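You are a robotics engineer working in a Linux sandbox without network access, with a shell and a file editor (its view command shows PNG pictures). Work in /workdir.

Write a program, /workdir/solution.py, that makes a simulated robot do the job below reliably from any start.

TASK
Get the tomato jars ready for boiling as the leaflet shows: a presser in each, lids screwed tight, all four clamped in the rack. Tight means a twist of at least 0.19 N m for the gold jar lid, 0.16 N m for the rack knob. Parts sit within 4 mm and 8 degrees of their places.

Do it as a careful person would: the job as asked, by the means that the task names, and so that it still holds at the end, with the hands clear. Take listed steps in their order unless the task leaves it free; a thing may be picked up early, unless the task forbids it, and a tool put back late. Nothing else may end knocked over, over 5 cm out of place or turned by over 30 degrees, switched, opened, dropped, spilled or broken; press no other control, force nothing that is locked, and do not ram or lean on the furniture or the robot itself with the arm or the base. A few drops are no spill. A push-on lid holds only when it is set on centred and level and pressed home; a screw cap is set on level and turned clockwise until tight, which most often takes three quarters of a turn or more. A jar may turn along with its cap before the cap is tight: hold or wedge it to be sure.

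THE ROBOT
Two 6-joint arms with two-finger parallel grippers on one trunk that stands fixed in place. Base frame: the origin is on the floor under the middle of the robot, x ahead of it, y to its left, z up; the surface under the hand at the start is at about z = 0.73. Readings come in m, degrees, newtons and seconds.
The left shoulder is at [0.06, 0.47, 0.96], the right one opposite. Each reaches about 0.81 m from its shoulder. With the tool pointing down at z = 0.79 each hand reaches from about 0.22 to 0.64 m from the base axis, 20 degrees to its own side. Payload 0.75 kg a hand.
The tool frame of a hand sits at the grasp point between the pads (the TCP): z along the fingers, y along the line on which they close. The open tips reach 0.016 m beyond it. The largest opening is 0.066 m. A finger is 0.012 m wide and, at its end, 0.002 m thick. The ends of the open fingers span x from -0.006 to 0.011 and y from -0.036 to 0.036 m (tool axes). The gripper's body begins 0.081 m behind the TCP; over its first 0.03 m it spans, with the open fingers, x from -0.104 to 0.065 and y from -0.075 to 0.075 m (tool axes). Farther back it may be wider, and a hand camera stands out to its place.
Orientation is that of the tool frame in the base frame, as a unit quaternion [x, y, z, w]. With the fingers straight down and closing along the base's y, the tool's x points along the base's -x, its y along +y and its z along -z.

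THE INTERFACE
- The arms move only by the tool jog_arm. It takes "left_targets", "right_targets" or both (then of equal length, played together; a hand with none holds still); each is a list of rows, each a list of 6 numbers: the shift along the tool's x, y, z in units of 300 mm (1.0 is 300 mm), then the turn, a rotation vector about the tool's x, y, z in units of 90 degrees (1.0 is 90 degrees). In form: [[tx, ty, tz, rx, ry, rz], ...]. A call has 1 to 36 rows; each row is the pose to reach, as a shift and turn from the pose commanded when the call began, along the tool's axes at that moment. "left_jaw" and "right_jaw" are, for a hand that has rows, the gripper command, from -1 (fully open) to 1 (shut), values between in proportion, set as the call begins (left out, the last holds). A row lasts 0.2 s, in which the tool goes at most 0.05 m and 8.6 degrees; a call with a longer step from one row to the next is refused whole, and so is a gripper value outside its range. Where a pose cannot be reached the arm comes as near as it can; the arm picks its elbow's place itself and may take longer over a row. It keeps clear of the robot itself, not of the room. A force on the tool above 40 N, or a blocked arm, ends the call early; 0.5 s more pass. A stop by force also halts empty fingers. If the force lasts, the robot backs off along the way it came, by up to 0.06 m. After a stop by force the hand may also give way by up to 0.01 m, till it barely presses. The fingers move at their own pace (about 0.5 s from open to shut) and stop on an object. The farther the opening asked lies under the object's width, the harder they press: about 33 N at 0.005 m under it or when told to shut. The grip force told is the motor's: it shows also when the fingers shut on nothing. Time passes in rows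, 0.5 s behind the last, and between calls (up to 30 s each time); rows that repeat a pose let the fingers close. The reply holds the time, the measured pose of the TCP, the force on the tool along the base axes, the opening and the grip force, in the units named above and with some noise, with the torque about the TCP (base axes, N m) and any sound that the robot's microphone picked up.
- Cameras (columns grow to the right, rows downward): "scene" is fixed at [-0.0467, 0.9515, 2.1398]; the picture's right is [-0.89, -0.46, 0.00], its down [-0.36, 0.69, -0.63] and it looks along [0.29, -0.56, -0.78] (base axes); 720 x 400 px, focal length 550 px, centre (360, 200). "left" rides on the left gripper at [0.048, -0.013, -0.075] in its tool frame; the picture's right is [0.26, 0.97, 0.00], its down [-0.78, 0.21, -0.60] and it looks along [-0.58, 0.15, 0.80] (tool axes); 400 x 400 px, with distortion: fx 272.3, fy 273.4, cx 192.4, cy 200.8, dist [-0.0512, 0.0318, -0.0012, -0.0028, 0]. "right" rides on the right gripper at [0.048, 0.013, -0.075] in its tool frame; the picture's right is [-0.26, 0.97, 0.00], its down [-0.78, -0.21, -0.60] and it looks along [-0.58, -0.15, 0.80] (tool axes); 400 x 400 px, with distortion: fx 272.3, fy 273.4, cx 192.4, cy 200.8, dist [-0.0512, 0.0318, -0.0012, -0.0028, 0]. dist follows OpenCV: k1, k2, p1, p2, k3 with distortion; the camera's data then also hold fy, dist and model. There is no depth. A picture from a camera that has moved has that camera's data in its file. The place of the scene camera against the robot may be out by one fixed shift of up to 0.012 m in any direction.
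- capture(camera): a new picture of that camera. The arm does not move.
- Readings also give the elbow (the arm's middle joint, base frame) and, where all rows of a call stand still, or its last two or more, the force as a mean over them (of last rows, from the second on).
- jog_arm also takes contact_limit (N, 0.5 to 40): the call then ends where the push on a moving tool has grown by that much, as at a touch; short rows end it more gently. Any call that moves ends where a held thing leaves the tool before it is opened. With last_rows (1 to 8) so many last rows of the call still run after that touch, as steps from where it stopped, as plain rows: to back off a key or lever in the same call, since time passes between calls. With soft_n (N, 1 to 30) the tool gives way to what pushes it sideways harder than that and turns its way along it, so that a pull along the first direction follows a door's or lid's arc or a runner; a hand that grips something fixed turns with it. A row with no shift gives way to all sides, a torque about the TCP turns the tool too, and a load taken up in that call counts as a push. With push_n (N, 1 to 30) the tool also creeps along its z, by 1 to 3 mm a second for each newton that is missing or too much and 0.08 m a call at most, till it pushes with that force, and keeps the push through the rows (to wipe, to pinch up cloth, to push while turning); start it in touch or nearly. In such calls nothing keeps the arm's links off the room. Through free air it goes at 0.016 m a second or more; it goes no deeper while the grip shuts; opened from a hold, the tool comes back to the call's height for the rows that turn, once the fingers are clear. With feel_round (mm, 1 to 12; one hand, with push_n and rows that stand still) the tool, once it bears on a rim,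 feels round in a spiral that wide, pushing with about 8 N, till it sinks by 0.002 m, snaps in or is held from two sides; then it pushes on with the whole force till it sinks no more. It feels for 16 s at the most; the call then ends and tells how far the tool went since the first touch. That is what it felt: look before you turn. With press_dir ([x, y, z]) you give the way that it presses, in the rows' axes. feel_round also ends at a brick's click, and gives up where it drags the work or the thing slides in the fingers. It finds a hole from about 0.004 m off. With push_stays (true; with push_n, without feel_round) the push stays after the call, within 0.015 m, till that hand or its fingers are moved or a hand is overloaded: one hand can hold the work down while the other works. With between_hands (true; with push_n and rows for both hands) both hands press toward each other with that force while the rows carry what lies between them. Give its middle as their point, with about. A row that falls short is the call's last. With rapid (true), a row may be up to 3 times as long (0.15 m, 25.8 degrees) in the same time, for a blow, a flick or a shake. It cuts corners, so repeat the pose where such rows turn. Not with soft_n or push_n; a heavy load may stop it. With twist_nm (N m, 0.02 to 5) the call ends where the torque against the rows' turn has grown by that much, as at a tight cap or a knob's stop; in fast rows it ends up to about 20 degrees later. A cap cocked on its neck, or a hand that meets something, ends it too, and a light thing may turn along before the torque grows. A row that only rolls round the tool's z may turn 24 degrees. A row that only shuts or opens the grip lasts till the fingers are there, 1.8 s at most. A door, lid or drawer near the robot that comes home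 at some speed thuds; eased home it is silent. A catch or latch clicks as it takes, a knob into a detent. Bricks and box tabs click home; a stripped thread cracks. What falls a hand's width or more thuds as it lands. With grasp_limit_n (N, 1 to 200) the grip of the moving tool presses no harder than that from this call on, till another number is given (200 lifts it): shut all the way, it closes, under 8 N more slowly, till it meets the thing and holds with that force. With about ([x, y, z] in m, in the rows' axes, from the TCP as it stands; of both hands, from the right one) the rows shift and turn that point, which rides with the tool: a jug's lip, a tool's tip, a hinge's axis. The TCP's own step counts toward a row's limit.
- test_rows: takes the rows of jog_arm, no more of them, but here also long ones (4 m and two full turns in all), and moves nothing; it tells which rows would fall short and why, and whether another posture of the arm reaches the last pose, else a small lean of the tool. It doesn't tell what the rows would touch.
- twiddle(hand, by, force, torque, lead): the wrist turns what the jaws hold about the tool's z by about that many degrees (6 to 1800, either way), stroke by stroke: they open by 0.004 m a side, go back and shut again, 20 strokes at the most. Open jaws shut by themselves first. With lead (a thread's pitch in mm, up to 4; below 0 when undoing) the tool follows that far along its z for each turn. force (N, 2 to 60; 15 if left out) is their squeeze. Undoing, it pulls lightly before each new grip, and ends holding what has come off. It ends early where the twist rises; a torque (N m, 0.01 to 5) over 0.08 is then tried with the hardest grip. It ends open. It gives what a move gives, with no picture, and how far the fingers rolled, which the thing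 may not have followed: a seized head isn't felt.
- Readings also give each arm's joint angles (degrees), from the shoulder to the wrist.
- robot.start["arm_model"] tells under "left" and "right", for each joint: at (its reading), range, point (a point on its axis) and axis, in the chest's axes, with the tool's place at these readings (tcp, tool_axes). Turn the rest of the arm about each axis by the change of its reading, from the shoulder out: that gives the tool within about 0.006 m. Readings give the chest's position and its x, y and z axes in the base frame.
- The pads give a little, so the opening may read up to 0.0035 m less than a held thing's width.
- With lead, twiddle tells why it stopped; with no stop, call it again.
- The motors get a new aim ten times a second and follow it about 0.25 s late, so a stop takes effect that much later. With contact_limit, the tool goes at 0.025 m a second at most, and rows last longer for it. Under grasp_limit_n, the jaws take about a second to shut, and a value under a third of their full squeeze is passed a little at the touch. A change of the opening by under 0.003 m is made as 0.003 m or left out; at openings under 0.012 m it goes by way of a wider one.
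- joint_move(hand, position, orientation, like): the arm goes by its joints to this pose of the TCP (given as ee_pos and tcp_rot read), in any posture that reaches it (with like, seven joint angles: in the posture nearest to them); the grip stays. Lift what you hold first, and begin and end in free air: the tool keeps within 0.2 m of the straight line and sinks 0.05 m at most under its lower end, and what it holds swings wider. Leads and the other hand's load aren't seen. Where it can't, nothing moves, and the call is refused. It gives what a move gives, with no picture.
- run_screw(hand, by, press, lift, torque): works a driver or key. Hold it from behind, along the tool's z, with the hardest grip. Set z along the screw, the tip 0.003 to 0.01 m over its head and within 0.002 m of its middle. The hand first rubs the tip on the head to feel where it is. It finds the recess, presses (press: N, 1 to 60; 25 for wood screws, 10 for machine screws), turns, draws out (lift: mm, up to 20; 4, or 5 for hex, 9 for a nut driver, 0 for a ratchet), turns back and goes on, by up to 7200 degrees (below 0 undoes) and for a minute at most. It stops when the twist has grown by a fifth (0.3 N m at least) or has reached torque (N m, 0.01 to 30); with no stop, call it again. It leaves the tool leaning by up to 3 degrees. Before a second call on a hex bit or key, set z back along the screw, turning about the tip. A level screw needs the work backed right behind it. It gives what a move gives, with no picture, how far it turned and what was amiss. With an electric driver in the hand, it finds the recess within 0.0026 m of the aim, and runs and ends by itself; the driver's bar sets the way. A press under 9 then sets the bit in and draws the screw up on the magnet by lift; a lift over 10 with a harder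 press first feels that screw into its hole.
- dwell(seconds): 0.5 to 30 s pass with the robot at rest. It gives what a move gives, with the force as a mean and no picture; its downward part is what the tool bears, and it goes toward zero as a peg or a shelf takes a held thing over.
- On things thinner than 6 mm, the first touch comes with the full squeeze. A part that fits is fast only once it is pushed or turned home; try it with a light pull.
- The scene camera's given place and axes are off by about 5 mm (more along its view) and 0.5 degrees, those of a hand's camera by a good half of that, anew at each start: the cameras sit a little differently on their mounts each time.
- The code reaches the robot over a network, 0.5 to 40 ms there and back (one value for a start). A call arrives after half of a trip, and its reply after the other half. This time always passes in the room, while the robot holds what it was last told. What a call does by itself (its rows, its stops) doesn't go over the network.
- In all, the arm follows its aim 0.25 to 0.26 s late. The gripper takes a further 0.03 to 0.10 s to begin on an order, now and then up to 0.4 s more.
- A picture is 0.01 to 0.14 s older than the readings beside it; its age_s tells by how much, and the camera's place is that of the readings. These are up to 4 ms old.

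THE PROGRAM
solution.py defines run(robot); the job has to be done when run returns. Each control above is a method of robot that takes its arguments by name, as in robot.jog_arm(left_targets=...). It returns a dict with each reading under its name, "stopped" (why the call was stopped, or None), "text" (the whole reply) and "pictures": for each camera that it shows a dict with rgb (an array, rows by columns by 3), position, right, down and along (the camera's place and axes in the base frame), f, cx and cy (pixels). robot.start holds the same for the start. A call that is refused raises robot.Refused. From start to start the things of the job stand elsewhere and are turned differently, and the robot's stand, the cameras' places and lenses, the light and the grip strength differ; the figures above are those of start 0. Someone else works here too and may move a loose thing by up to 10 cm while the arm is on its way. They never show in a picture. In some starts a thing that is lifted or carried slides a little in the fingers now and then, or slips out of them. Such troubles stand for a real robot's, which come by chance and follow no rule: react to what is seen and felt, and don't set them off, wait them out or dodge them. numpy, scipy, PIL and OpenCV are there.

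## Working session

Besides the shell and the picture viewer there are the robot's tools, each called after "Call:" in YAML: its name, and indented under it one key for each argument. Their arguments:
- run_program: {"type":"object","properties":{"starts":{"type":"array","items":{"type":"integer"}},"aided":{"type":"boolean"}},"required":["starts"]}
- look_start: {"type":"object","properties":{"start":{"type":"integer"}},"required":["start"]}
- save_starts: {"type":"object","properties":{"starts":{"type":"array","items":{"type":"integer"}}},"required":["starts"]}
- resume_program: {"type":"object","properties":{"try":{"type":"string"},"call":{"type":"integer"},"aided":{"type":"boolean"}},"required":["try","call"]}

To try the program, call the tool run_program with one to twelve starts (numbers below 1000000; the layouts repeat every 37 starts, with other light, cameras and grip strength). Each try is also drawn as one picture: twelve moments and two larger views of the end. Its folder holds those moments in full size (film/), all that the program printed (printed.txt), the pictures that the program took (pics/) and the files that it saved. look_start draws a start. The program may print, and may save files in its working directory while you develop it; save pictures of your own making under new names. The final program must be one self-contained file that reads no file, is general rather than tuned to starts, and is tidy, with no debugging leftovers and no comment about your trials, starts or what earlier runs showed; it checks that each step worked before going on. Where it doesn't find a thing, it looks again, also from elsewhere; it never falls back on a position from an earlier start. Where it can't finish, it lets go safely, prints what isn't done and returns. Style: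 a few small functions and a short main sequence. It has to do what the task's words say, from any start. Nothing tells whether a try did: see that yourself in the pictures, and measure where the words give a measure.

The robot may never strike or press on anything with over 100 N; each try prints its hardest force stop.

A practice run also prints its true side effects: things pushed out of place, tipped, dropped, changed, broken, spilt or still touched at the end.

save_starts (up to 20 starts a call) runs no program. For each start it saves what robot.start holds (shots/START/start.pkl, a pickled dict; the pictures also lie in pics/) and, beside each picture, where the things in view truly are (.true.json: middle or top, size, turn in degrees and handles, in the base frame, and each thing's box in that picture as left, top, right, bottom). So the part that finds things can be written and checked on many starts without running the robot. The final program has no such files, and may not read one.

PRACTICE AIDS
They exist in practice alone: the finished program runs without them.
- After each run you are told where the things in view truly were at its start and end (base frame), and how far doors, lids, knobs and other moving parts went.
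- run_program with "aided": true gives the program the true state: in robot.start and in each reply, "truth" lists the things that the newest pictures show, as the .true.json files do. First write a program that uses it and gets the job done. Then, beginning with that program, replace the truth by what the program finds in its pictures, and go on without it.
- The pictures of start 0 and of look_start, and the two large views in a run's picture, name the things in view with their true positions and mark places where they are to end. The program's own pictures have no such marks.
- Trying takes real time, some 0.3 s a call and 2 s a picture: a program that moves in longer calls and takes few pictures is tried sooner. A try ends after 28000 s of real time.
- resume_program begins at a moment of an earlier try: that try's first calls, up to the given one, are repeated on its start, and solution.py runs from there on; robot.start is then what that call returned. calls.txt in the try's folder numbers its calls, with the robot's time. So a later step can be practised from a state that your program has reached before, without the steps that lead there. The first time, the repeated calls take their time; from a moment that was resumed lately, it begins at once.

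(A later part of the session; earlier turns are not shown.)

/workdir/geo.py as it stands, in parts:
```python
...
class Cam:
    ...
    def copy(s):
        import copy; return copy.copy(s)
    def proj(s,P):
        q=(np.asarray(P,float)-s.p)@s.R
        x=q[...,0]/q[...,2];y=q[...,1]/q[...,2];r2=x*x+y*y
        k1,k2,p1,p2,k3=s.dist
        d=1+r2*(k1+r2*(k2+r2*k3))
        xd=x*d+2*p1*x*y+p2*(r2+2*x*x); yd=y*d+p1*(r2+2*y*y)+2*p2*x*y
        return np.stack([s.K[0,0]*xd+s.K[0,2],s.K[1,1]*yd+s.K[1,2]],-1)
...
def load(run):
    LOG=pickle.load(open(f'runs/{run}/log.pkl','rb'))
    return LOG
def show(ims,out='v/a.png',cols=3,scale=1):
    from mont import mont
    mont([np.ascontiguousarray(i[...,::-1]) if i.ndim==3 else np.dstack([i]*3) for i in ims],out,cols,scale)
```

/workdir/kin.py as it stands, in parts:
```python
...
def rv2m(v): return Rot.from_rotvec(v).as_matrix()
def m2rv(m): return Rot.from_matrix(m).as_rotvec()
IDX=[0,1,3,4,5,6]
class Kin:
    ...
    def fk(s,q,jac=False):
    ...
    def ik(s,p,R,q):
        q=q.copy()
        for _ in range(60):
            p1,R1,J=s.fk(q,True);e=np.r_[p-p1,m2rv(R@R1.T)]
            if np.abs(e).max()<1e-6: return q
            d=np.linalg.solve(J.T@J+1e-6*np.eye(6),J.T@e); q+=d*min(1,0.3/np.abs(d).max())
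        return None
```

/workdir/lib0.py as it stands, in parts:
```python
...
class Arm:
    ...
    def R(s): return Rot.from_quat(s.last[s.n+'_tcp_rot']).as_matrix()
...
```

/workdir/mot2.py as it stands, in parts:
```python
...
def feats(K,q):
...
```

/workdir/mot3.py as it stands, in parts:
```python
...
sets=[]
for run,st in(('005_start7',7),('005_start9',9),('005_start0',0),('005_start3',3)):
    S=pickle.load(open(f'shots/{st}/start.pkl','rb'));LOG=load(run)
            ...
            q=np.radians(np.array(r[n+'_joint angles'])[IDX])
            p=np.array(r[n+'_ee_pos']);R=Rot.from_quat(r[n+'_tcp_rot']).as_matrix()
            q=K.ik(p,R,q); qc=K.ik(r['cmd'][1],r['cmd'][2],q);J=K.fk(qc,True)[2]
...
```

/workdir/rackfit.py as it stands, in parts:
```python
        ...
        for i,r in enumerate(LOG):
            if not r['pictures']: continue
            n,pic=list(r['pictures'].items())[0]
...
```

View /workdir/v/a.png

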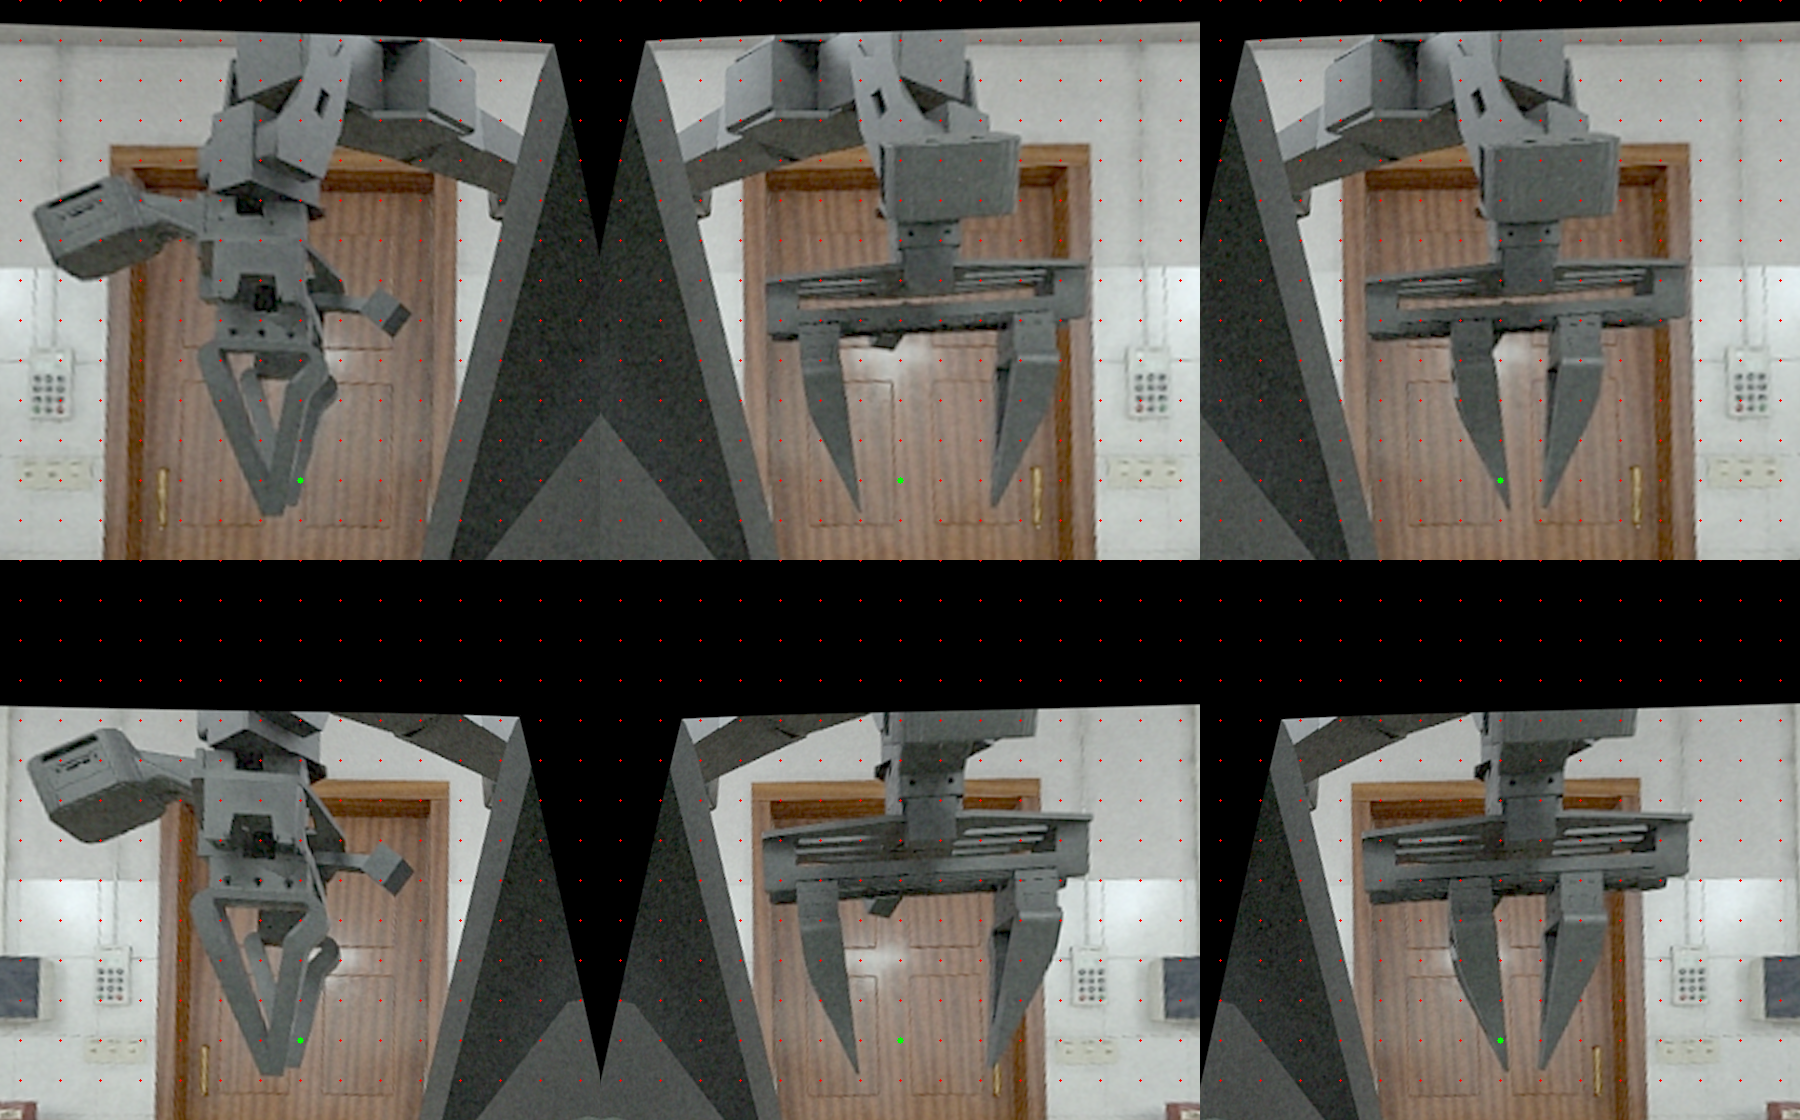

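```bash
cd /workdir; cat > fing.py <<'E'
from geo import *
from kin import *
from scipy.optimize import least_squares
np.set_printoptions(precision=2,suppress=True,linewidth=220)
def edges(rgb,uv,nrm,reach):
    s=np.arange(-reach-2,reach+2.01,0.5)
    P=(uv[:,None]+s[:,None]*nrm[:,None]).astype(np.float32)
    im=cv2.GaussianBlur(rgb.astype(np.float32),(0,0),0.7)
    prof=cv2.remap(im,P[...,0],P[...,1],cv2.INTER_CUBIC,borderMode=cv2.BORDER_REPLICATE).mean(2)
    g=prof[:,2:]-prof[:,:-2];s=s[1:-1]
    k=np.argmax((g/(prof[:,:-2].min(1,keepdims=True)*0+1))[:,1:-1],1)+1;i=np.arange(len(k))
    a,b,c=g[i,k-1],g[i,k],g[i,k+1]
    off=s[k]+0.25*(a-c)/np.minimum(a-2*b+c,-1e-6)
    return uv+off[:,None]*nrm,b
MOUNT={('005_start7','right'):[1.06,2.29,-0.44,-0.03,-0.06,-0.02],('005_start7','left'):[1.64,1.07,0.75,-0.24,-0.03,-0.02],
('005_start9','right'):[2.07,0.9,2.6,-0.01,-0.35,-0.03],('005_start9','left'):[-0.4,1.33,5.32,-0.23,-0.22,-0.01],
('005_start0','right'):[-0.23,-0.54,2.99,0.02,-0.3,0.03],('005_start0','left'):[0.7,0.94,1.43,-0.66,-0.44,0],
('005_start3','right'):[-2.09,1.22,2.31,-0.27,-0.02,0],('005_start3','left'):[6.14,-2.28,-3.11,-0.23,-0.08,0.03]}
# geometry in mm: three edges, each two points
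G0=np.array([[6,2,16],[15.5,13,-14], [-6,0,16],[-15.5,3,-14], [6,0,16],[-6,0,16]],float)
def lines(G,gap,sg):
    P=G.copy()*1e-3;P[:,1]=(P[:,1]+gap/2)*sg
    t=np.linspace(0.12,1,14)[:,None];t2=np.linspace(.2,.8,6)[:,None]
    return [P[0]+(P[1]-P[0])*t,P[2]+(P[3]-P[2])*t,P[4]+(P[5]-P[4])*t2],np.array([0,(gap/2+0.008)*sg,-0.005])
views=[]
for ki,(run,n) in enumerate(MOUNT):
    LOG=load(run);cnt=0
    for i,r in enumerate(LOG):
        if n in r['pictures']:
            prev=LOG[i-1];gap=prev[n+'_finger_gap'];cnt+=1
            if gap<0.03 or cnt>14: continue
            c=Cam(r['pictures'][n]);p=np.array(prev[n+'_ee_pos']);R=Rot.from_quat(prev[n+'_tcp_rot']).as_matrix()
            views.append([ki,n,gap,c,R.T@(c.p-p),R.T@c.R])
NOM={n:(np.mean([v[4] for v in views if v[1]==n],0),Rot.from_matrix([v[5] for v in views if v[1]==n]).mean().as_matrix()) for n in('left','right')}
print(NOM)
M0=np.array(list(MOUNT.values()))
def cam(v,m):
    c=v[3].copy();c.p=NOM[v[1]][0]+m[:3]*1e-3;c.R=rv2m(np.radians(m[3:]))@NOM[v[1]][1];return c
x=np.r_[G0.ravel(),M0.ravel()]
for reach in(10,6,3,2):
    G=x[:18].reshape(6,3);M=x[18:].reshape(-1,6);obs=[]
    for v in views:
        c=cam(v,M[v[0]]);U=[];N=[];W=[]
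        for sg in(1,-1):
            L,mid=lines(G,v[2],sg)
            for l in L:
                uv=c.proj(l);d=np.gradient(uv,axis=0);nr=d[:,::-1]*[1,-1];nr/=np.linalg.norm(nr,axis=1)[:,None]
                nr*=np.sign(((uv-c.proj(mid))*nr).sum(1))[:,None]
                e,w=edges(c.rgb,uv,nr,reach);U.append(e);N.append(nr);W.append((w>10)&(uv>3).all(1)&(uv<396).all(1))
        obs.append([np.concatenate(a) for a in(U,N,W)])
    def res(x,full=True):
        G=x[:18].reshape(6,3);M=x[18:].reshape(-1,6);o=[]
        for v,(U,N,W) in zip(views,obs):
            c=cam(v,M[v[0]]);P=np.concatenate(lines(G,v[2],1)[0]+lines(G,v[2],-1)[0])
            o.append((((c.proj(P)-U)*N).sum(1)*W))
        if not full: return o
        return np.concatenate(o+[((M-M0)/[.3,.3,.5,.03,.03,.03]*0.5).ravel(),((G-G0)*0.02).ravel()])
    x=least_squares(res,x,loss='soft_l1',f_scale=0.3,max_nfev=8).x
    print(reach,np.median(np.abs(np.concatenate(res(x,False)))))
print(x[:18].reshape(6,3));print(x[18:].reshape(-1,6)-M0)
ims=[]
for v in views[::9]:
    c=cam(v,x[18:].reshape(-1,6)[v[0]]);im=cv2.resize(c.rgb,None,fx=2,fy=2)
    for u in c.proj(np.concatenate(lines(x[:18].reshape(6,3),v[2],1)[0]+lines(x[:18].reshape(6,3),v[2],-1)[0])): cv2.circle(im,tuple(np.int32(np.round(u*2+.5))),1,(255,0,0),-1)
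    ims.append(im[150:600])
show(ims[:8],cols=2)
E
time python3 fing.py
```

```text
{'left': (array([ 0.05, -0.01, -0.08]), array([[ 0.26, -0.78, -0.58],
       [ 0.97,  0.21,  0.15],
       [-0.  , -0.6 ,  0.8 ]])), 'right': (array([ 0.05,  0.01, -0.07]), array([[-0.26, -0.78, -0.58],
       [ 0.97, -0.21, -0.15],
       [-0.  , -0.6 ,  0.8 ]]))}
10 0.23560715199668197
6 0.08877433823965111
3 0.08484567394888098
2 0.0827310769092719
[[  7.04  -0.65  23.75]
 [ 13.99  13.11  -9.38]
 [ -4.74   0.94   5.68]
 [-15.29   3.9  -23.91]
 [ -0.37   0.12  15.92]
 [  3.51  -0.13  16.05]]
[[ 0.38  0.35  0.34  0.08 -0.11  0.12]
 [ 0.76 -0.13 -0.64  0.08 -0.07 -0.19]
 [-1.54  0.35  0.73  0.    0.03  0.39]
 [ 0.02 -0.04  0.33  0.03 -0.03 -0.25]
 [-0.11  0.03 -0.13 -0.   -0.04  0.13]
 [ 0.31 -0.12  0.47  0.1  -0.02 -0.14]
 [ 0.03  0.93 -0.37  0.21 -0.09  0.3 ]
 [-0.33  0.41 -0.7   0.09  0.2   0.  ]]
real	0m12.211s
user	0m13.970s
sys	0m0.174s
```

View /workdir/v/a.png

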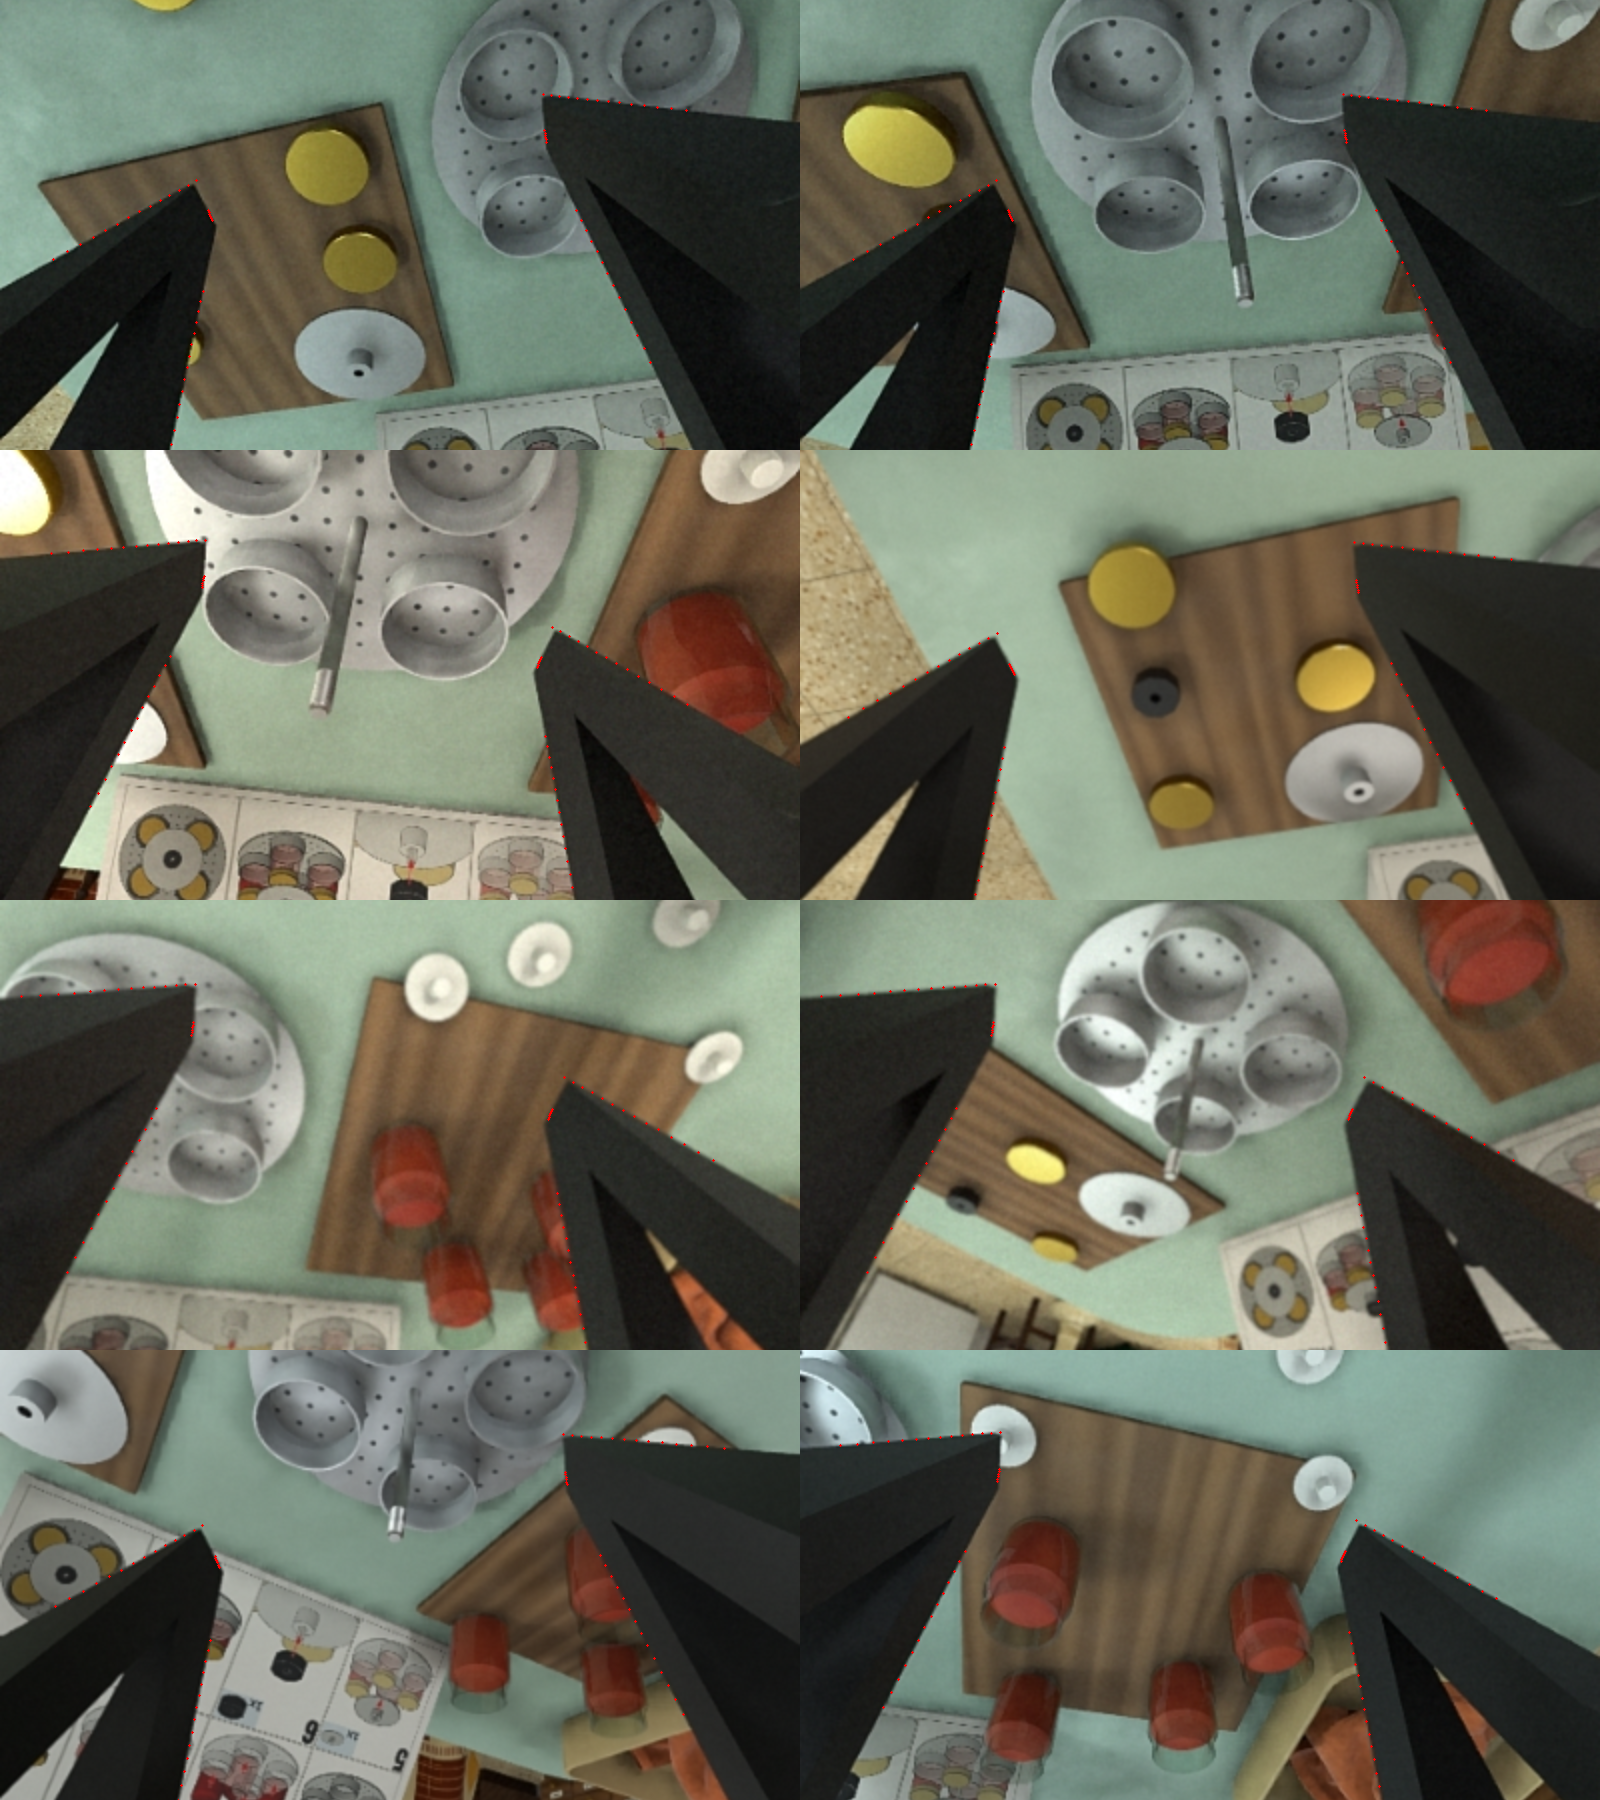

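```bash
cd /workdir; cat > err2.py <<'E'
from mot2 import *
import copy
def data(run,st,n):
    S=pickle.load(open(f'shots/{st}/start.pkl','rb'));F=pickle.load(open(f'runs/{run}/fits.pkl','rb'))
    K=Kin(S,n);D=[]
    for f in F:
        if f['n']!=n or f['cnt']<44: continue
        q=np.radians(np.array(f['prev'][n+'_joint angles'])[IDX])
        p=np.array(f['prev'][n+'_ee_pos']);R=Rot.from_quat(f['prev'][n+'_tcp_rot']).as_matrix()
        q=K.ik(p,R,q);J=K.fk(q,True)[2]
        E=f['R']@f['cR'].T;tp=f['p']+E@(p-f['cp'])
        if np.linalg.norm(tp-p)>0.014: continue
        tau=J.T@np.r_[f['prev'][n+'_ft_force'],f['prev'][n+'_torque']]
        D.append((q,p,R,f['cp'],f['cR'],f['p'],f['R'],J,tau,feats(K,q)))
    return K,D,np.r_[F[0]['rack']['centre'][:2],0.735]
names=['dq']*6+['mt']*3+['mr']*3+['bxy']*2+['bz']+['btilt']*2+['byaw']+['flex']*3+['len']*3+['play']*2+['scale']
def run(K,D,c,free):
    sig=np.array([1.5,.5,.5,4,1.5,4]+[3]*3+[.3]*3+[2,2]+[2]+[.5,.5]+[.5]+[2]*3+[2]*3+[.2]*2+[.005])
    on=np.array([n in free for n in names])
    def res(y,use=False):
        x=np.zeros(len(names));x[on]=y;out=[]
        for q,p,R,cp,cR,tp,tR,J,tau,fe in D:
            dq=x[:6].copy();dq[1]+=x[18]*(fe[1,1]+.4);dq[2]+=x[19]*(fe[2,1]+.28);dq[4]+=x[20]*fe[4,2]
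            dq[1]+=x[24]*np.tanh(tau[1]-0.7);dq[2]+=x[25]*np.tanh(tau[2])
            p1,R1=K.fk(q+np.radians(dq))
            w=p1-0.2*R1[:,2];sh=K.pt[1];Rr=rv2m(K.ax[0]*(q[0]-K.q0[0]))@rv2m(K.ax[1]*(q[1]-K.q0[1]));el=sh+Rr@(K.pt[2]-sh)
            p1=p1+(x[21]*(el-sh)/.3+x[22]*(w-el)/.3+x[23]*R1[:,2])*1e-3
            Rm=R1@rv2m(np.radians(x[9:12]))@R.T;Rb=rv2m(np.radians(x[15:18]))
            cpp=p1+R1@(R.T@(cp-p)+x[6:9]*1e-3); cRR=Rm@cR
            tcp=c+Rb@(p1-c)+x[12:15]*1e-3
            cpp=c+Rb@(cpp-c)+x[12:15]*1e-3;cRR=Rb@cRR
            E=tR@cRR.T
            out.append(np.r_[(c+(tp-c)*(1+x[26])+E@(tcp-cpp)-tcp)*1000,np.degrees(m2rv(E))])
        out=np.array(out)
        if use: return out,x
        return np.r_[(out/[.25,.25,.25,.04,.04,.03]).ravel(),y/sig[on]]
    r=least_squares(res,np.zeros(on.sum()),x_scale=sig[on],method='lm');o,x=res(r.x,True)
    return 2*r.cost,o.std(0),x
base=['dq','mt','mr','bxy','bz','byaw']
for rn,st in(('005_start7',7),('005_start9',9),('005_start0',0),('005_start3',3)):
    for n in('right','left'):
        K,D,c=data(rn,st,n);print(rn,n,len(D))
        for extra in([],['btilt'],['flex'],['len'],['play'],['scale'],['btilt','flex','len','play','scale']):
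            cost,sd,x=run(K,D,c,base+extra)
            print('   ',extra,'%.0f'%cost,sd,'bz %.1f'%x[14],[x[np.array([k==e for k in names])]*(1000 if e=='scale' else 1) for e in extra], x[:12] if len(extra)!=1 else '')
E
time python3 err2.py
```

```text
005_start7 right 25
    [] 134 [0.14 0.22 0.2  0.06 0.04 0.02] bz -2.6 [] [ 0.17 -0.09  0.15 -0.44  0.01 -0.4   1.1   2.34 -0.76 -0.03 -0.07 -0.02]
    ['btilt'] 121 [0.14 0.21 0.22 0.05 0.04 0.02] bz -4.4 [array([-0.1 ,  0.17])] 
    ['flex'] 127 [0.14 0.21 0.18 0.06 0.04 0.02] bz -2.9 [array([ 0.04, -0.71,  0.56])] 
    ['len'] 131 [0.15 0.19 0.19 0.06 0.04 0.02] bz -3.1 [array([-0.41, -0.53, -0.22])] 
    ['play'] 130 [0.15 0.21 0.2  0.06 0.04 0.02] bz -2.6 [array([ 0.02, -0.02])] 
    ['scale'] 130 [0.16 0.19 0.19 0.06 0.04 0.02] bz -2.7 [array([1.74])] 
    ['btilt', 'flex', 'len', 'play', 'scale'] 109 [0.16 0.15 0.2  0.05 0.04 0.02] bz -4.8 [array([-0.12,  0.15]), array([ 0.18, -0.13,  0.88]), array([ 0.64, -0.06, -0.29]), array([ 0.02, -0.01]), array([3.19])] [ 0.19 -0.22  0.11 -0.48  0.05 -0.44  1.45  2.29 -1.35 -0.04 -0.12 -0.02]
005_start7 left 26
    [] 184 [0.24 0.26 0.37 0.03 0.04 0.03] bz -2.7 [] [ 1.31  0.33  0.04 -4.59  0.8   0.55  1.89  1.43 -0.29 -0.17 -0.02 -0.01]
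    ['btilt'] 145 [0.2  0.2  0.24 0.03 0.04 0.04] bz -4.3 [array([ 0.28, -0.14])] 
    ['flex'] 181 [0.25 0.26 0.36 0.03 0.04 0.03] bz -2.6 [array([0.09, 1.38, 0.78])] 
    ['len'] 182 [0.25 0.26 0.36 0.03 0.04 0.03] bz -2.6 [array([-0.43,  0.1 , -0.2 ])] 
    ['play'] 184 [0.24 0.26 0.37 0.03 0.04 0.03] bz -2.7 [array([-0.01,  0.  ])] 
    ['scale'] 181 [0.24 0.25 0.37 0.03 0.04 0.03] bz -2.7 [array([2.63])] 
    ['btilt', 'flex', 'len', 'play', 'scale'] 132 [0.19 0.19 0.21 0.03 0.04 0.03] bz -3.3 [array([ 0.27, -0.16]), array([-0.3 ,  0.96,  0.28]), array([ 0.77,  1.61, -0.19]), array([-0.,  0.]), array([6.42])] [ 1.18  0.13  0.06 -4.44  0.83  0.59  2.42  1.2  -0.65 -0.05 -0.   -0.01]
005_start9 right 26
    [] 84 [0.2  0.16 0.18 0.03 0.03 0.02] bz -3.1 [] [ 0.12  0.06  0.01  0.5  -1.35 -4.3   0.69  0.63  1.88 -0.06 -0.28 -0.02]
    ['btilt'] 71 [0.18 0.16 0.14 0.03 0.03 0.02] bz -1.8 [array([ 0.02, -0.18])] 
    ['flex'] 80 [0.2  0.15 0.18 0.03 0.03 0.02] bz -3.3 [array([ 0.03, -0.67,  1.13])] 
    ['len'] 82 [0.21 0.15 0.18 0.03 0.03 0.02] bz -3.2 [array([-0.35, -0.4 ,  0.53])] 
    ['play'] 84 [0.2  0.16 0.18 0.03 0.03 0.02] bz -3.1 [array([ 0., -0.])] 
    ['scale'] 83 [0.21 0.15 0.18 0.03 0.03 0.02] bz -3.0 [array([1.04])] 
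    ['btilt', 'flex', 'len', 'play', 'scale'] 66 [0.18 0.15 0.14 0.03 0.03 0.02] bz -2.1 [array([ 0.04, -0.18]), array([-0.18,  0.11,  0.69]), array([-0.61, -0.53,  0.4 ]), array([ 0., -0.]), array([-0.39])] [ 0.07  0.16 -0.    0.56 -1.34 -4.28  0.33  0.49  0.56 -0.13 -0.22 -0.02]
005_start9 left 27
    [] 273 [0.34 0.27 0.44 0.05 0.04 0.03] bz -1.8 [] [ 0.85  0.16  0.31 -3.06  0.89  0.33 -0.31  1.68  4.9  -0.17 -0.21 -0.01]
    ['btilt'] 162 [0.24 0.18 0.2  0.04 0.05 0.03] bz -1.8 [array([ 0.27, -0.16])] 
    ['flex'] 259 [0.32 0.26 0.42 0.05 0.04 0.03] bz -1.7 [array([ 0.35, -3.02,  1.3 ])] 
    ['len'] 262 [0.35 0.26 0.41 0.04 0.04 0.03] bz -1.8 [array([-0.93, -0.16,  1.51])] 
    ['play'] 265 [0.34 0.26 0.43 0.04 0.05 0.03] bz -1.7 [array([-0.02,  0.01])] 
    ['scale'] 263 [0.36 0.26 0.41 0.04 0.04 0.03] bz -1.8 [array([2.99])] 
    ['btilt', 'flex', 'len', 'play', 'scale'] 147 [0.24 0.17 0.18 0.04 0.05 0.03] bz -1.1 [array([ 0.26, -0.15]), array([ 0.  , -1.09,  0.94]), array([0.93, 1.24, 1.93]), array([-0.02,  0.  ]), array([3.72])] [ 0.71  0.09  0.29 -2.88  0.89  0.36 -0.42  1.58  3.48 -0.07 -0.17 -0.01]
005_start0 right 29
    [] 149 [0.15 0.21 0.25 0.04 0.05 0.02] bz -3.1 [] [ 1.81  0.22 -0.15 -4.45 -0.46  4.72 -0.27 -0.64  2.09  0.01 -0.28  0.03]
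    ['btilt'] 118 [0.16 0.18 0.17 0.03 0.05 0.01] bz -3.9 [array([-0.21, -0.06])] 
    ['flex'] 147 [0.16 0.22 0.25 0.04 0.05 0.02] bz -3.3 [array([-0.06,  0.52,  0.43])] 
    ['len'] 144 [0.14 0.19 0.26 0.04 0.05 0.02] bz -3.4 [array([-0.49, -0.54,  0.64])] 
    ['play'] 148 [0.15 0.21 0.25 0.04 0.05 0.02] bz -3.3 [array([-0.  ,  0.01])] 
    ['scale'] 144 [0.14 0.19 0.26 0.04 0.05 0.02] bz -3.0 [array([1.95])] 
    ['btilt', 'flex', 'len', 'play', 'scale'] 105 [0.16 0.18 0.17 0.03 0.04 0.02] bz -4.4 [array([-0.22, -0.08]), array([0.11, 0.71, 1.47]), array([ 0.48, -0.05,  0.66]), array([ 0.01, -0.  ]), array([2.67])] [ 1.72  0.09 -0.14 -4.34 -0.4   4.72 -0.26 -0.58  0.84 -0.07 -0.25  0.03]
005_start0 left 28
    [] 455 [0.39 0.26 0.65 0.06 0.05 0.04] bz -4.9 [] [ 0.89  0.53 -0.56 -1.56 -1.1  -0.82  0.37  0.89  0.46 -0.67 -0.41  0.01]
    ['btilt'] 95 [0.16 0.16 0.18 0.03 0.03 0.01] bz 1.3 [array([ 0.04, -0.74])] 
    ['flex'] 386 [0.27 0.26 0.56 0.05 0.05 0.04] bz -4.9 [array([ 0.82, -5.66,  1.17])] 
    ['len'] 437 [0.4  0.27 0.6  0.06 0.05 0.04] bz -6.0 [array([-1.19, -0.92, -0.36])] 
    ['play'] 450 [0.38 0.26 0.63 0.06 0.05 0.04] bz -5.0 [array([-0.01,  0.02])] 
    ['scale'] 440 [0.41 0.27 0.6  0.06 0.05 0.04] bz -5.5 [array([3.74])] 
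    ['btilt', 'flex', 'len', 'play', 'scale'] 83 [0.17 0.14 0.16 0.03 0.03 0.01] bz 0.9 [array([ 0.04, -0.8 ]), array([-0.41,  1.37,  0.19]), array([-0.88, -0.35,  0.3 ]), array([-0.01,  0.01]), array([-0.36])] [ 0.64  0.91 -0.6  -1.15 -1.06 -0.59  0.46  0.77  0.45 -0.46 -0.31  0.  ]
005_start3 right 26
    [] 174 [0.19 0.18 0.44 0.04 0.03 0.03] bz -2.8 [] [-1.07 -0.22 -0.19  2.94  0.34  1.45 -2.59  1.8   1.31 -0.22 -0.03 -0.01]
    ['btilt'] 53 [0.11 0.14 0.13 0.02 0.03 0.02] bz -3.5 [array([0.15, 0.32])] 
    ['flex'] 174 [0.19 0.18 0.44 0.03 0.03 0.03] bz -2.9 [array([-0.03, -0.11,  0.1 ])] 
    ['len'] 170 [0.15 0.17 0.45 0.03 0.03 0.03] bz -3.2 [array([-0.63, -0.81,  0.26])] 
    ['play'] 174 [0.19 0.18 0.44 0.04 0.03 0.03] bz -2.8 [array([ 0., -0.])] 
    ['scale'] 171 [0.15 0.17 0.45 0.03 0.03 0.03] bz -2.6 [array([2.5])] 
    ['btilt', 'flex', 'len', 'play', 'scale'] 49 [0.09 0.14 0.13 0.02 0.03 0.02] bz -3.5 [array([0.14, 0.34]), array([ 0.17,  0.51, -0.  ]), array([-0.18, -0.49,  0.44]), array([-0.01,  0.  ]), array([0.79])] [-0.91 -0.24 -0.2   2.75  0.36  1.54 -2.01  2.12  0.9  -0.06 -0.14 -0.01]
005_start3 left 27
    [] 289 [0.25 0.27 0.56 0.05 0.04 0.02] bz -0.9 [] [ 0.29  0.4  -0.21 -0.3  -0.67 -1.92  5.77 -2.38 -3.63 -0.21 -0.03  0.02]
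    ['btilt'] 103 [0.18 0.15 0.18 0.04 0.04 0.01] bz 1.6 [array([ 0.08, -0.51])] 
    ['flex'] 282 [0.25 0.27 0.54 0.05 0.05 0.02] bz -0.7 [array([-0.09,  3.03, -0.46])] 
    ['len'] 284 [0.26 0.26 0.55 0.05 0.04 0.02] bz -1.7 [array([-0.55, -0.99, -1.24])] 
    ['play'] 288 [0.25 0.26 0.55 0.05 0.04 0.02] bz -1.0 [array([-0.01,  0.01])] 
    ['scale'] 287 [0.26 0.26 0.55 0.05 0.04 0.02] bz -1.0 [array([1.65])] 
    ['btilt', 'flex', 'len', 'play', 'scale'] 99 [0.18 0.15 0.17 0.03 0.04 0.01] bz 1.2 [array([ 0.07, -0.51]), array([ 0.09,  0.16, -0.34]), array([-0.23, -0.73, -1.04]), array([-0.  ,  0.01]), array([-1.])] [ 0.11  0.57 -0.2  -0.03 -0.68 -1.89  5.71 -2.03 -2.91 -0.06  0.11  0.02]
real	0m21.180s
user	0m21.237s
sys	0m0.047s
```

```bash
cd /workdir; ls; cat kin.py; cat geo.py; cat lib0.py; cat solution.py
```

```text
err.py
err2.py
fing.py
geo.py
kin.py
lib0.py
mont.py
mot.py
mot2.py
mot3.py
pics
rackfit.py
runs
shots
solution.py
start0
t1.py
t2.py
t3.py
t4.py
v
import numpy as np
from scipy.spatial.transform import Rotation as Rot
def rv2m(v): return Rot.from_rotvec(v).as_matrix()
def m2rv(m): return Rot.from_matrix(m).as_rotvec()
IDX=[0,1,3,4,5,6]
class Kin:
    def __init__(s,start,n):
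        m=start['arm_model'][n]
        s.q0=np.radians(np.array(m['at'])[IDX]); s.rng=np.radians(np.array(m['range'])[IDX])
        c=np.array([0,0,0.96])
        s.pt=np.array(m['point'])[IDX]+c; a=np.array(m['axis'])[IDX]; s.ax=a/np.linalg.norm(a,axis=1)[:,None]
        s.tcp=np.array(m['tcp'])+c; u,_,vt=np.linalg.svd(np.array(m['tool_axes']).T); s.R0=u@vt
    def fk(s,q,jac=False):
        R=np.eye(3);t=np.zeros(3);A=[];P=[]
        Ds=rv2m(s.ax*(q-s.q0)[:,None])
        for j in range(6):
            A.append(R@s.ax[j]);P.append(R@s.pt[j]+t)
            t=t+R@(s.pt[j]-Ds[j]@s.pt[j]);R=R@Ds[j]
        p=R@s.tcp+t;Rt=R@s.R0
        if not jac: return p,Rt
        A=np.array(A);P=np.array(P)
        return p,Rt,np.r_[np.cross(A,p-P).T,A.T]
    def ik(s,p,R,q):
        q=q.copy()
        for _ in range(60):
            p1,R1,J=s.fk(q,True);e=np.r_[p-p1,m2rv(R@R1.T)]
            if np.abs(e).max()<1e-6: return q
            d=np.linalg.solve(J.T@J+1e-6*np.eye(6),J.T@e); q+=d*min(1,0.3/np.abs(d).max())
        return None
import numpy as np, cv2, pickle, json
from scipy.spatial.transform import Rotation as Rot
class Cam:
    def __init__(s,pic):
        s.rgb=pic['rgb']; s.p=np.array(pic['position'],float)
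        R=np.array([pic['right'],pic['down'],pic['along']],float).T
        u,_,vt=np.linalg.svd(R); s.R=u@vt
        s.K=np.array([[pic['f'],0,pic['cx']],[0,pic.get('fy',pic['f']),pic['cy']],[0,0,1.]])
        s.dist=np.array(pic.get('dist',np.zeros(5)),float)
    def copy(s):
        import copy; return copy.copy(s)
    def proj(s,P):
        q=(np.asarray(P,float)-s.p)@s.R
        x=q[...,0]/q[...,2];y=q[...,1]/q[...,2];r2=x*x+y*y
        k1,k2,p1,p2,k3=s.dist
        d=1+r2*(k1+r2*(k2+r2*k3))
        xd=x*d+2*p1*x*y+p2*(r2+2*x*x); yd=y*d+p1*(r2+2*y*y)+2*p2*x*y
        return np.stack([s.K[0,0]*xd+s.K[0,2],s.K[1,1]*yd+s.K[1,2]],-1)
    def rays(s,uv):
        n=cv2.undistortPoints(np.asarray(uv,float).reshape(-1,1,2),s.K,s.dist).reshape(-1,2)
        return np.c_[n,np.ones(len(n))]@s.R.T
    def onz(s,uv,z):
        d=s.rays(uv); return s.p+d*((z-s.p[2])/d[:,2])[:,None]
    def rect(s,c,z,half,res):
        g=np.arange(-half,half,res)
        X,Y=np.meshgrid(c[0]-g,c[1]-g,indexing='ij')
        uv=s.proj(np.stack([X,Y,np.full_like(X,z)],-1)).astype(np.float32)
        return cv2.remap(s.rgb,uv[...,0],uv[...,1],cv2.INTER_CUBIC)
def load(run):
    LOG=pickle.load(open(f'runs/{run}/log.pkl','rb'))
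    return LOG
def show(ims,out='v/a.png',cols=3,scale=1):
    from mont import mont
    mont([np.ascontiguousarray(i[...,::-1]) if i.ndim==3 else np.dstack([i]*3) for i in ims],out,cols,scale)
import numpy as np, pickle
from scipy.spatial.transform import Rotation as Rot
DOWN=np.diag([-1.,1,-1])
def Rz(d): return Rot.from_euler('z',d,degrees=True).as_matrix()
def Ry(d): return Rot.from_euler('y',d,degrees=True).as_matrix()
def Rx(d): return Rot.from_euler('x',d,degrees=True).as_matrix()
LOG=[]
class Arm:
    def __init__(s,robot,name):
        s.r=robot;s.n=name;s.last=robot.start
        s.cp=s.p.copy(); s.cR=DOWN.copy()
    @property
    def p(s): return np.array(s.last[s.n+'_ee_pos'])
    @property
    def R(s): return Rot.from_quat(s.last[s.n+'_tcp_rot']).as_matrix()
    def go(s,p=None,R=None,jaw=None,step=0.04,hold=2,**kw):
        p=s.cp if p is None else np.array(p,float); R=s.cR if R is None else R
        d=s.cR.T@(p-s.cp); rv=Rot.from_matrix(s.cR.T@R).as_rotvec(degrees=True)
        n=max(1,int(np.ceil(max(np.linalg.norm(d)/step,np.linalg.norm(rv)/8))))
        rows=[list(map(float,np.r_[d*k/n/0.3,rv*k/n/90])) for k in list(range(1,n+1))+[n]*hold]
        a={s.n+'_targets':rows}
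        if jaw is not None: a[s.n+'_jaw']=jaw
        s.last=s.r.jog_arm(**a,**kw); s.cp=p; s.cR=R
        LOG.append(s.last)
        return s.last
    def cap(s):
        r=s.r.capture(camera=s.n); LOG.append(r); return r
def save(): pickle.dump(LOG,open('log.pkl','wb'))
import numpy as np, pickle
from scipy.spatial.transform import Rotation as Rot
DOWN=np.diag([-1.,1,-1])
def Rz(d): return Rot.from_euler('z',d,degrees=True).as_matrix()
def Ry(d): return Rot.from_euler('y',d,degrees=True).as_matrix()
def Rx(d): return Rot.from_euler('x',d,degrees=True).as_matrix()
LOG=[]
class Arm:
    def __init__(s,robot,name):
        s.r=robot;s.n=name;s.last=robot.start
        s.cp=s.p.copy(); s.cR=DOWN.copy()
    @property
    def p(s): return np.array(s.last[s.n+'_ee_pos'])
    @property
    def R(s): return Rot.from_quat(s.last[s.n+'_tcp_rot']).as_matrix()
    def go(s,p=None,R=None,jaw=None,step=0.04,hold=2,**kw):
        p=s.cp if p is None else np.array(p,float); R=s.cR if R is None else R
        d=s.cR.T@(p-s.cp); rv=Rot.from_matrix(s.cR.T@R).as_rotvec(degrees=True)
        n=max(1,int(np.ceil(max(np.linalg.norm(d)/step,np.linalg.norm(rv)/8))))
        rows=[list(map(float,np.r_[d*k/n/0.3,rv*k/n/90])) for k in list(range(1,n+1))+[n]*hold]
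        a={s.n+'_targets':rows}
        if jaw is not None: a[s.n+'_jaw']=jaw
        s.last=s.r.jog_arm(**a,**kw); s.cp=p; s.cR=R
        LOG.append(s.last)
        return s.last
    def cap(s):
        r=s.r.capture(camera=s.n); LOG.append(r); return r
def save(): pickle.dump(LOG,open('log.pkl','wb'))
def run(robot):
    L=Arm(robot,'left');R=Arm(robot,'right')
    L.go([0.33,0.16,1.0],DOWN)
    R.go([0.31,-0.13,0.96],Rz(80)@Ry(-50)@DOWN,hold=4)
    for yaw,j in((0,-1),(-90,-1),(-90,0.5),(-45,0.5)):
        r=L.go(None,Rz(yaw)@DOWN,jaw=j,hold=4);print(r['text']);R.cap()
    R.go([0.31,-0.05,0.96],Rz(80)@Ry(-50)@DOWN,hold=4)
    for yaw,j in((0,-1),(-90,-1),(-90,0.5)):
        r=L.go(None,Rz(yaw)@DOWN,jaw=j,hold=4);print('reach' in r['text']);R.cap()
    save()
```

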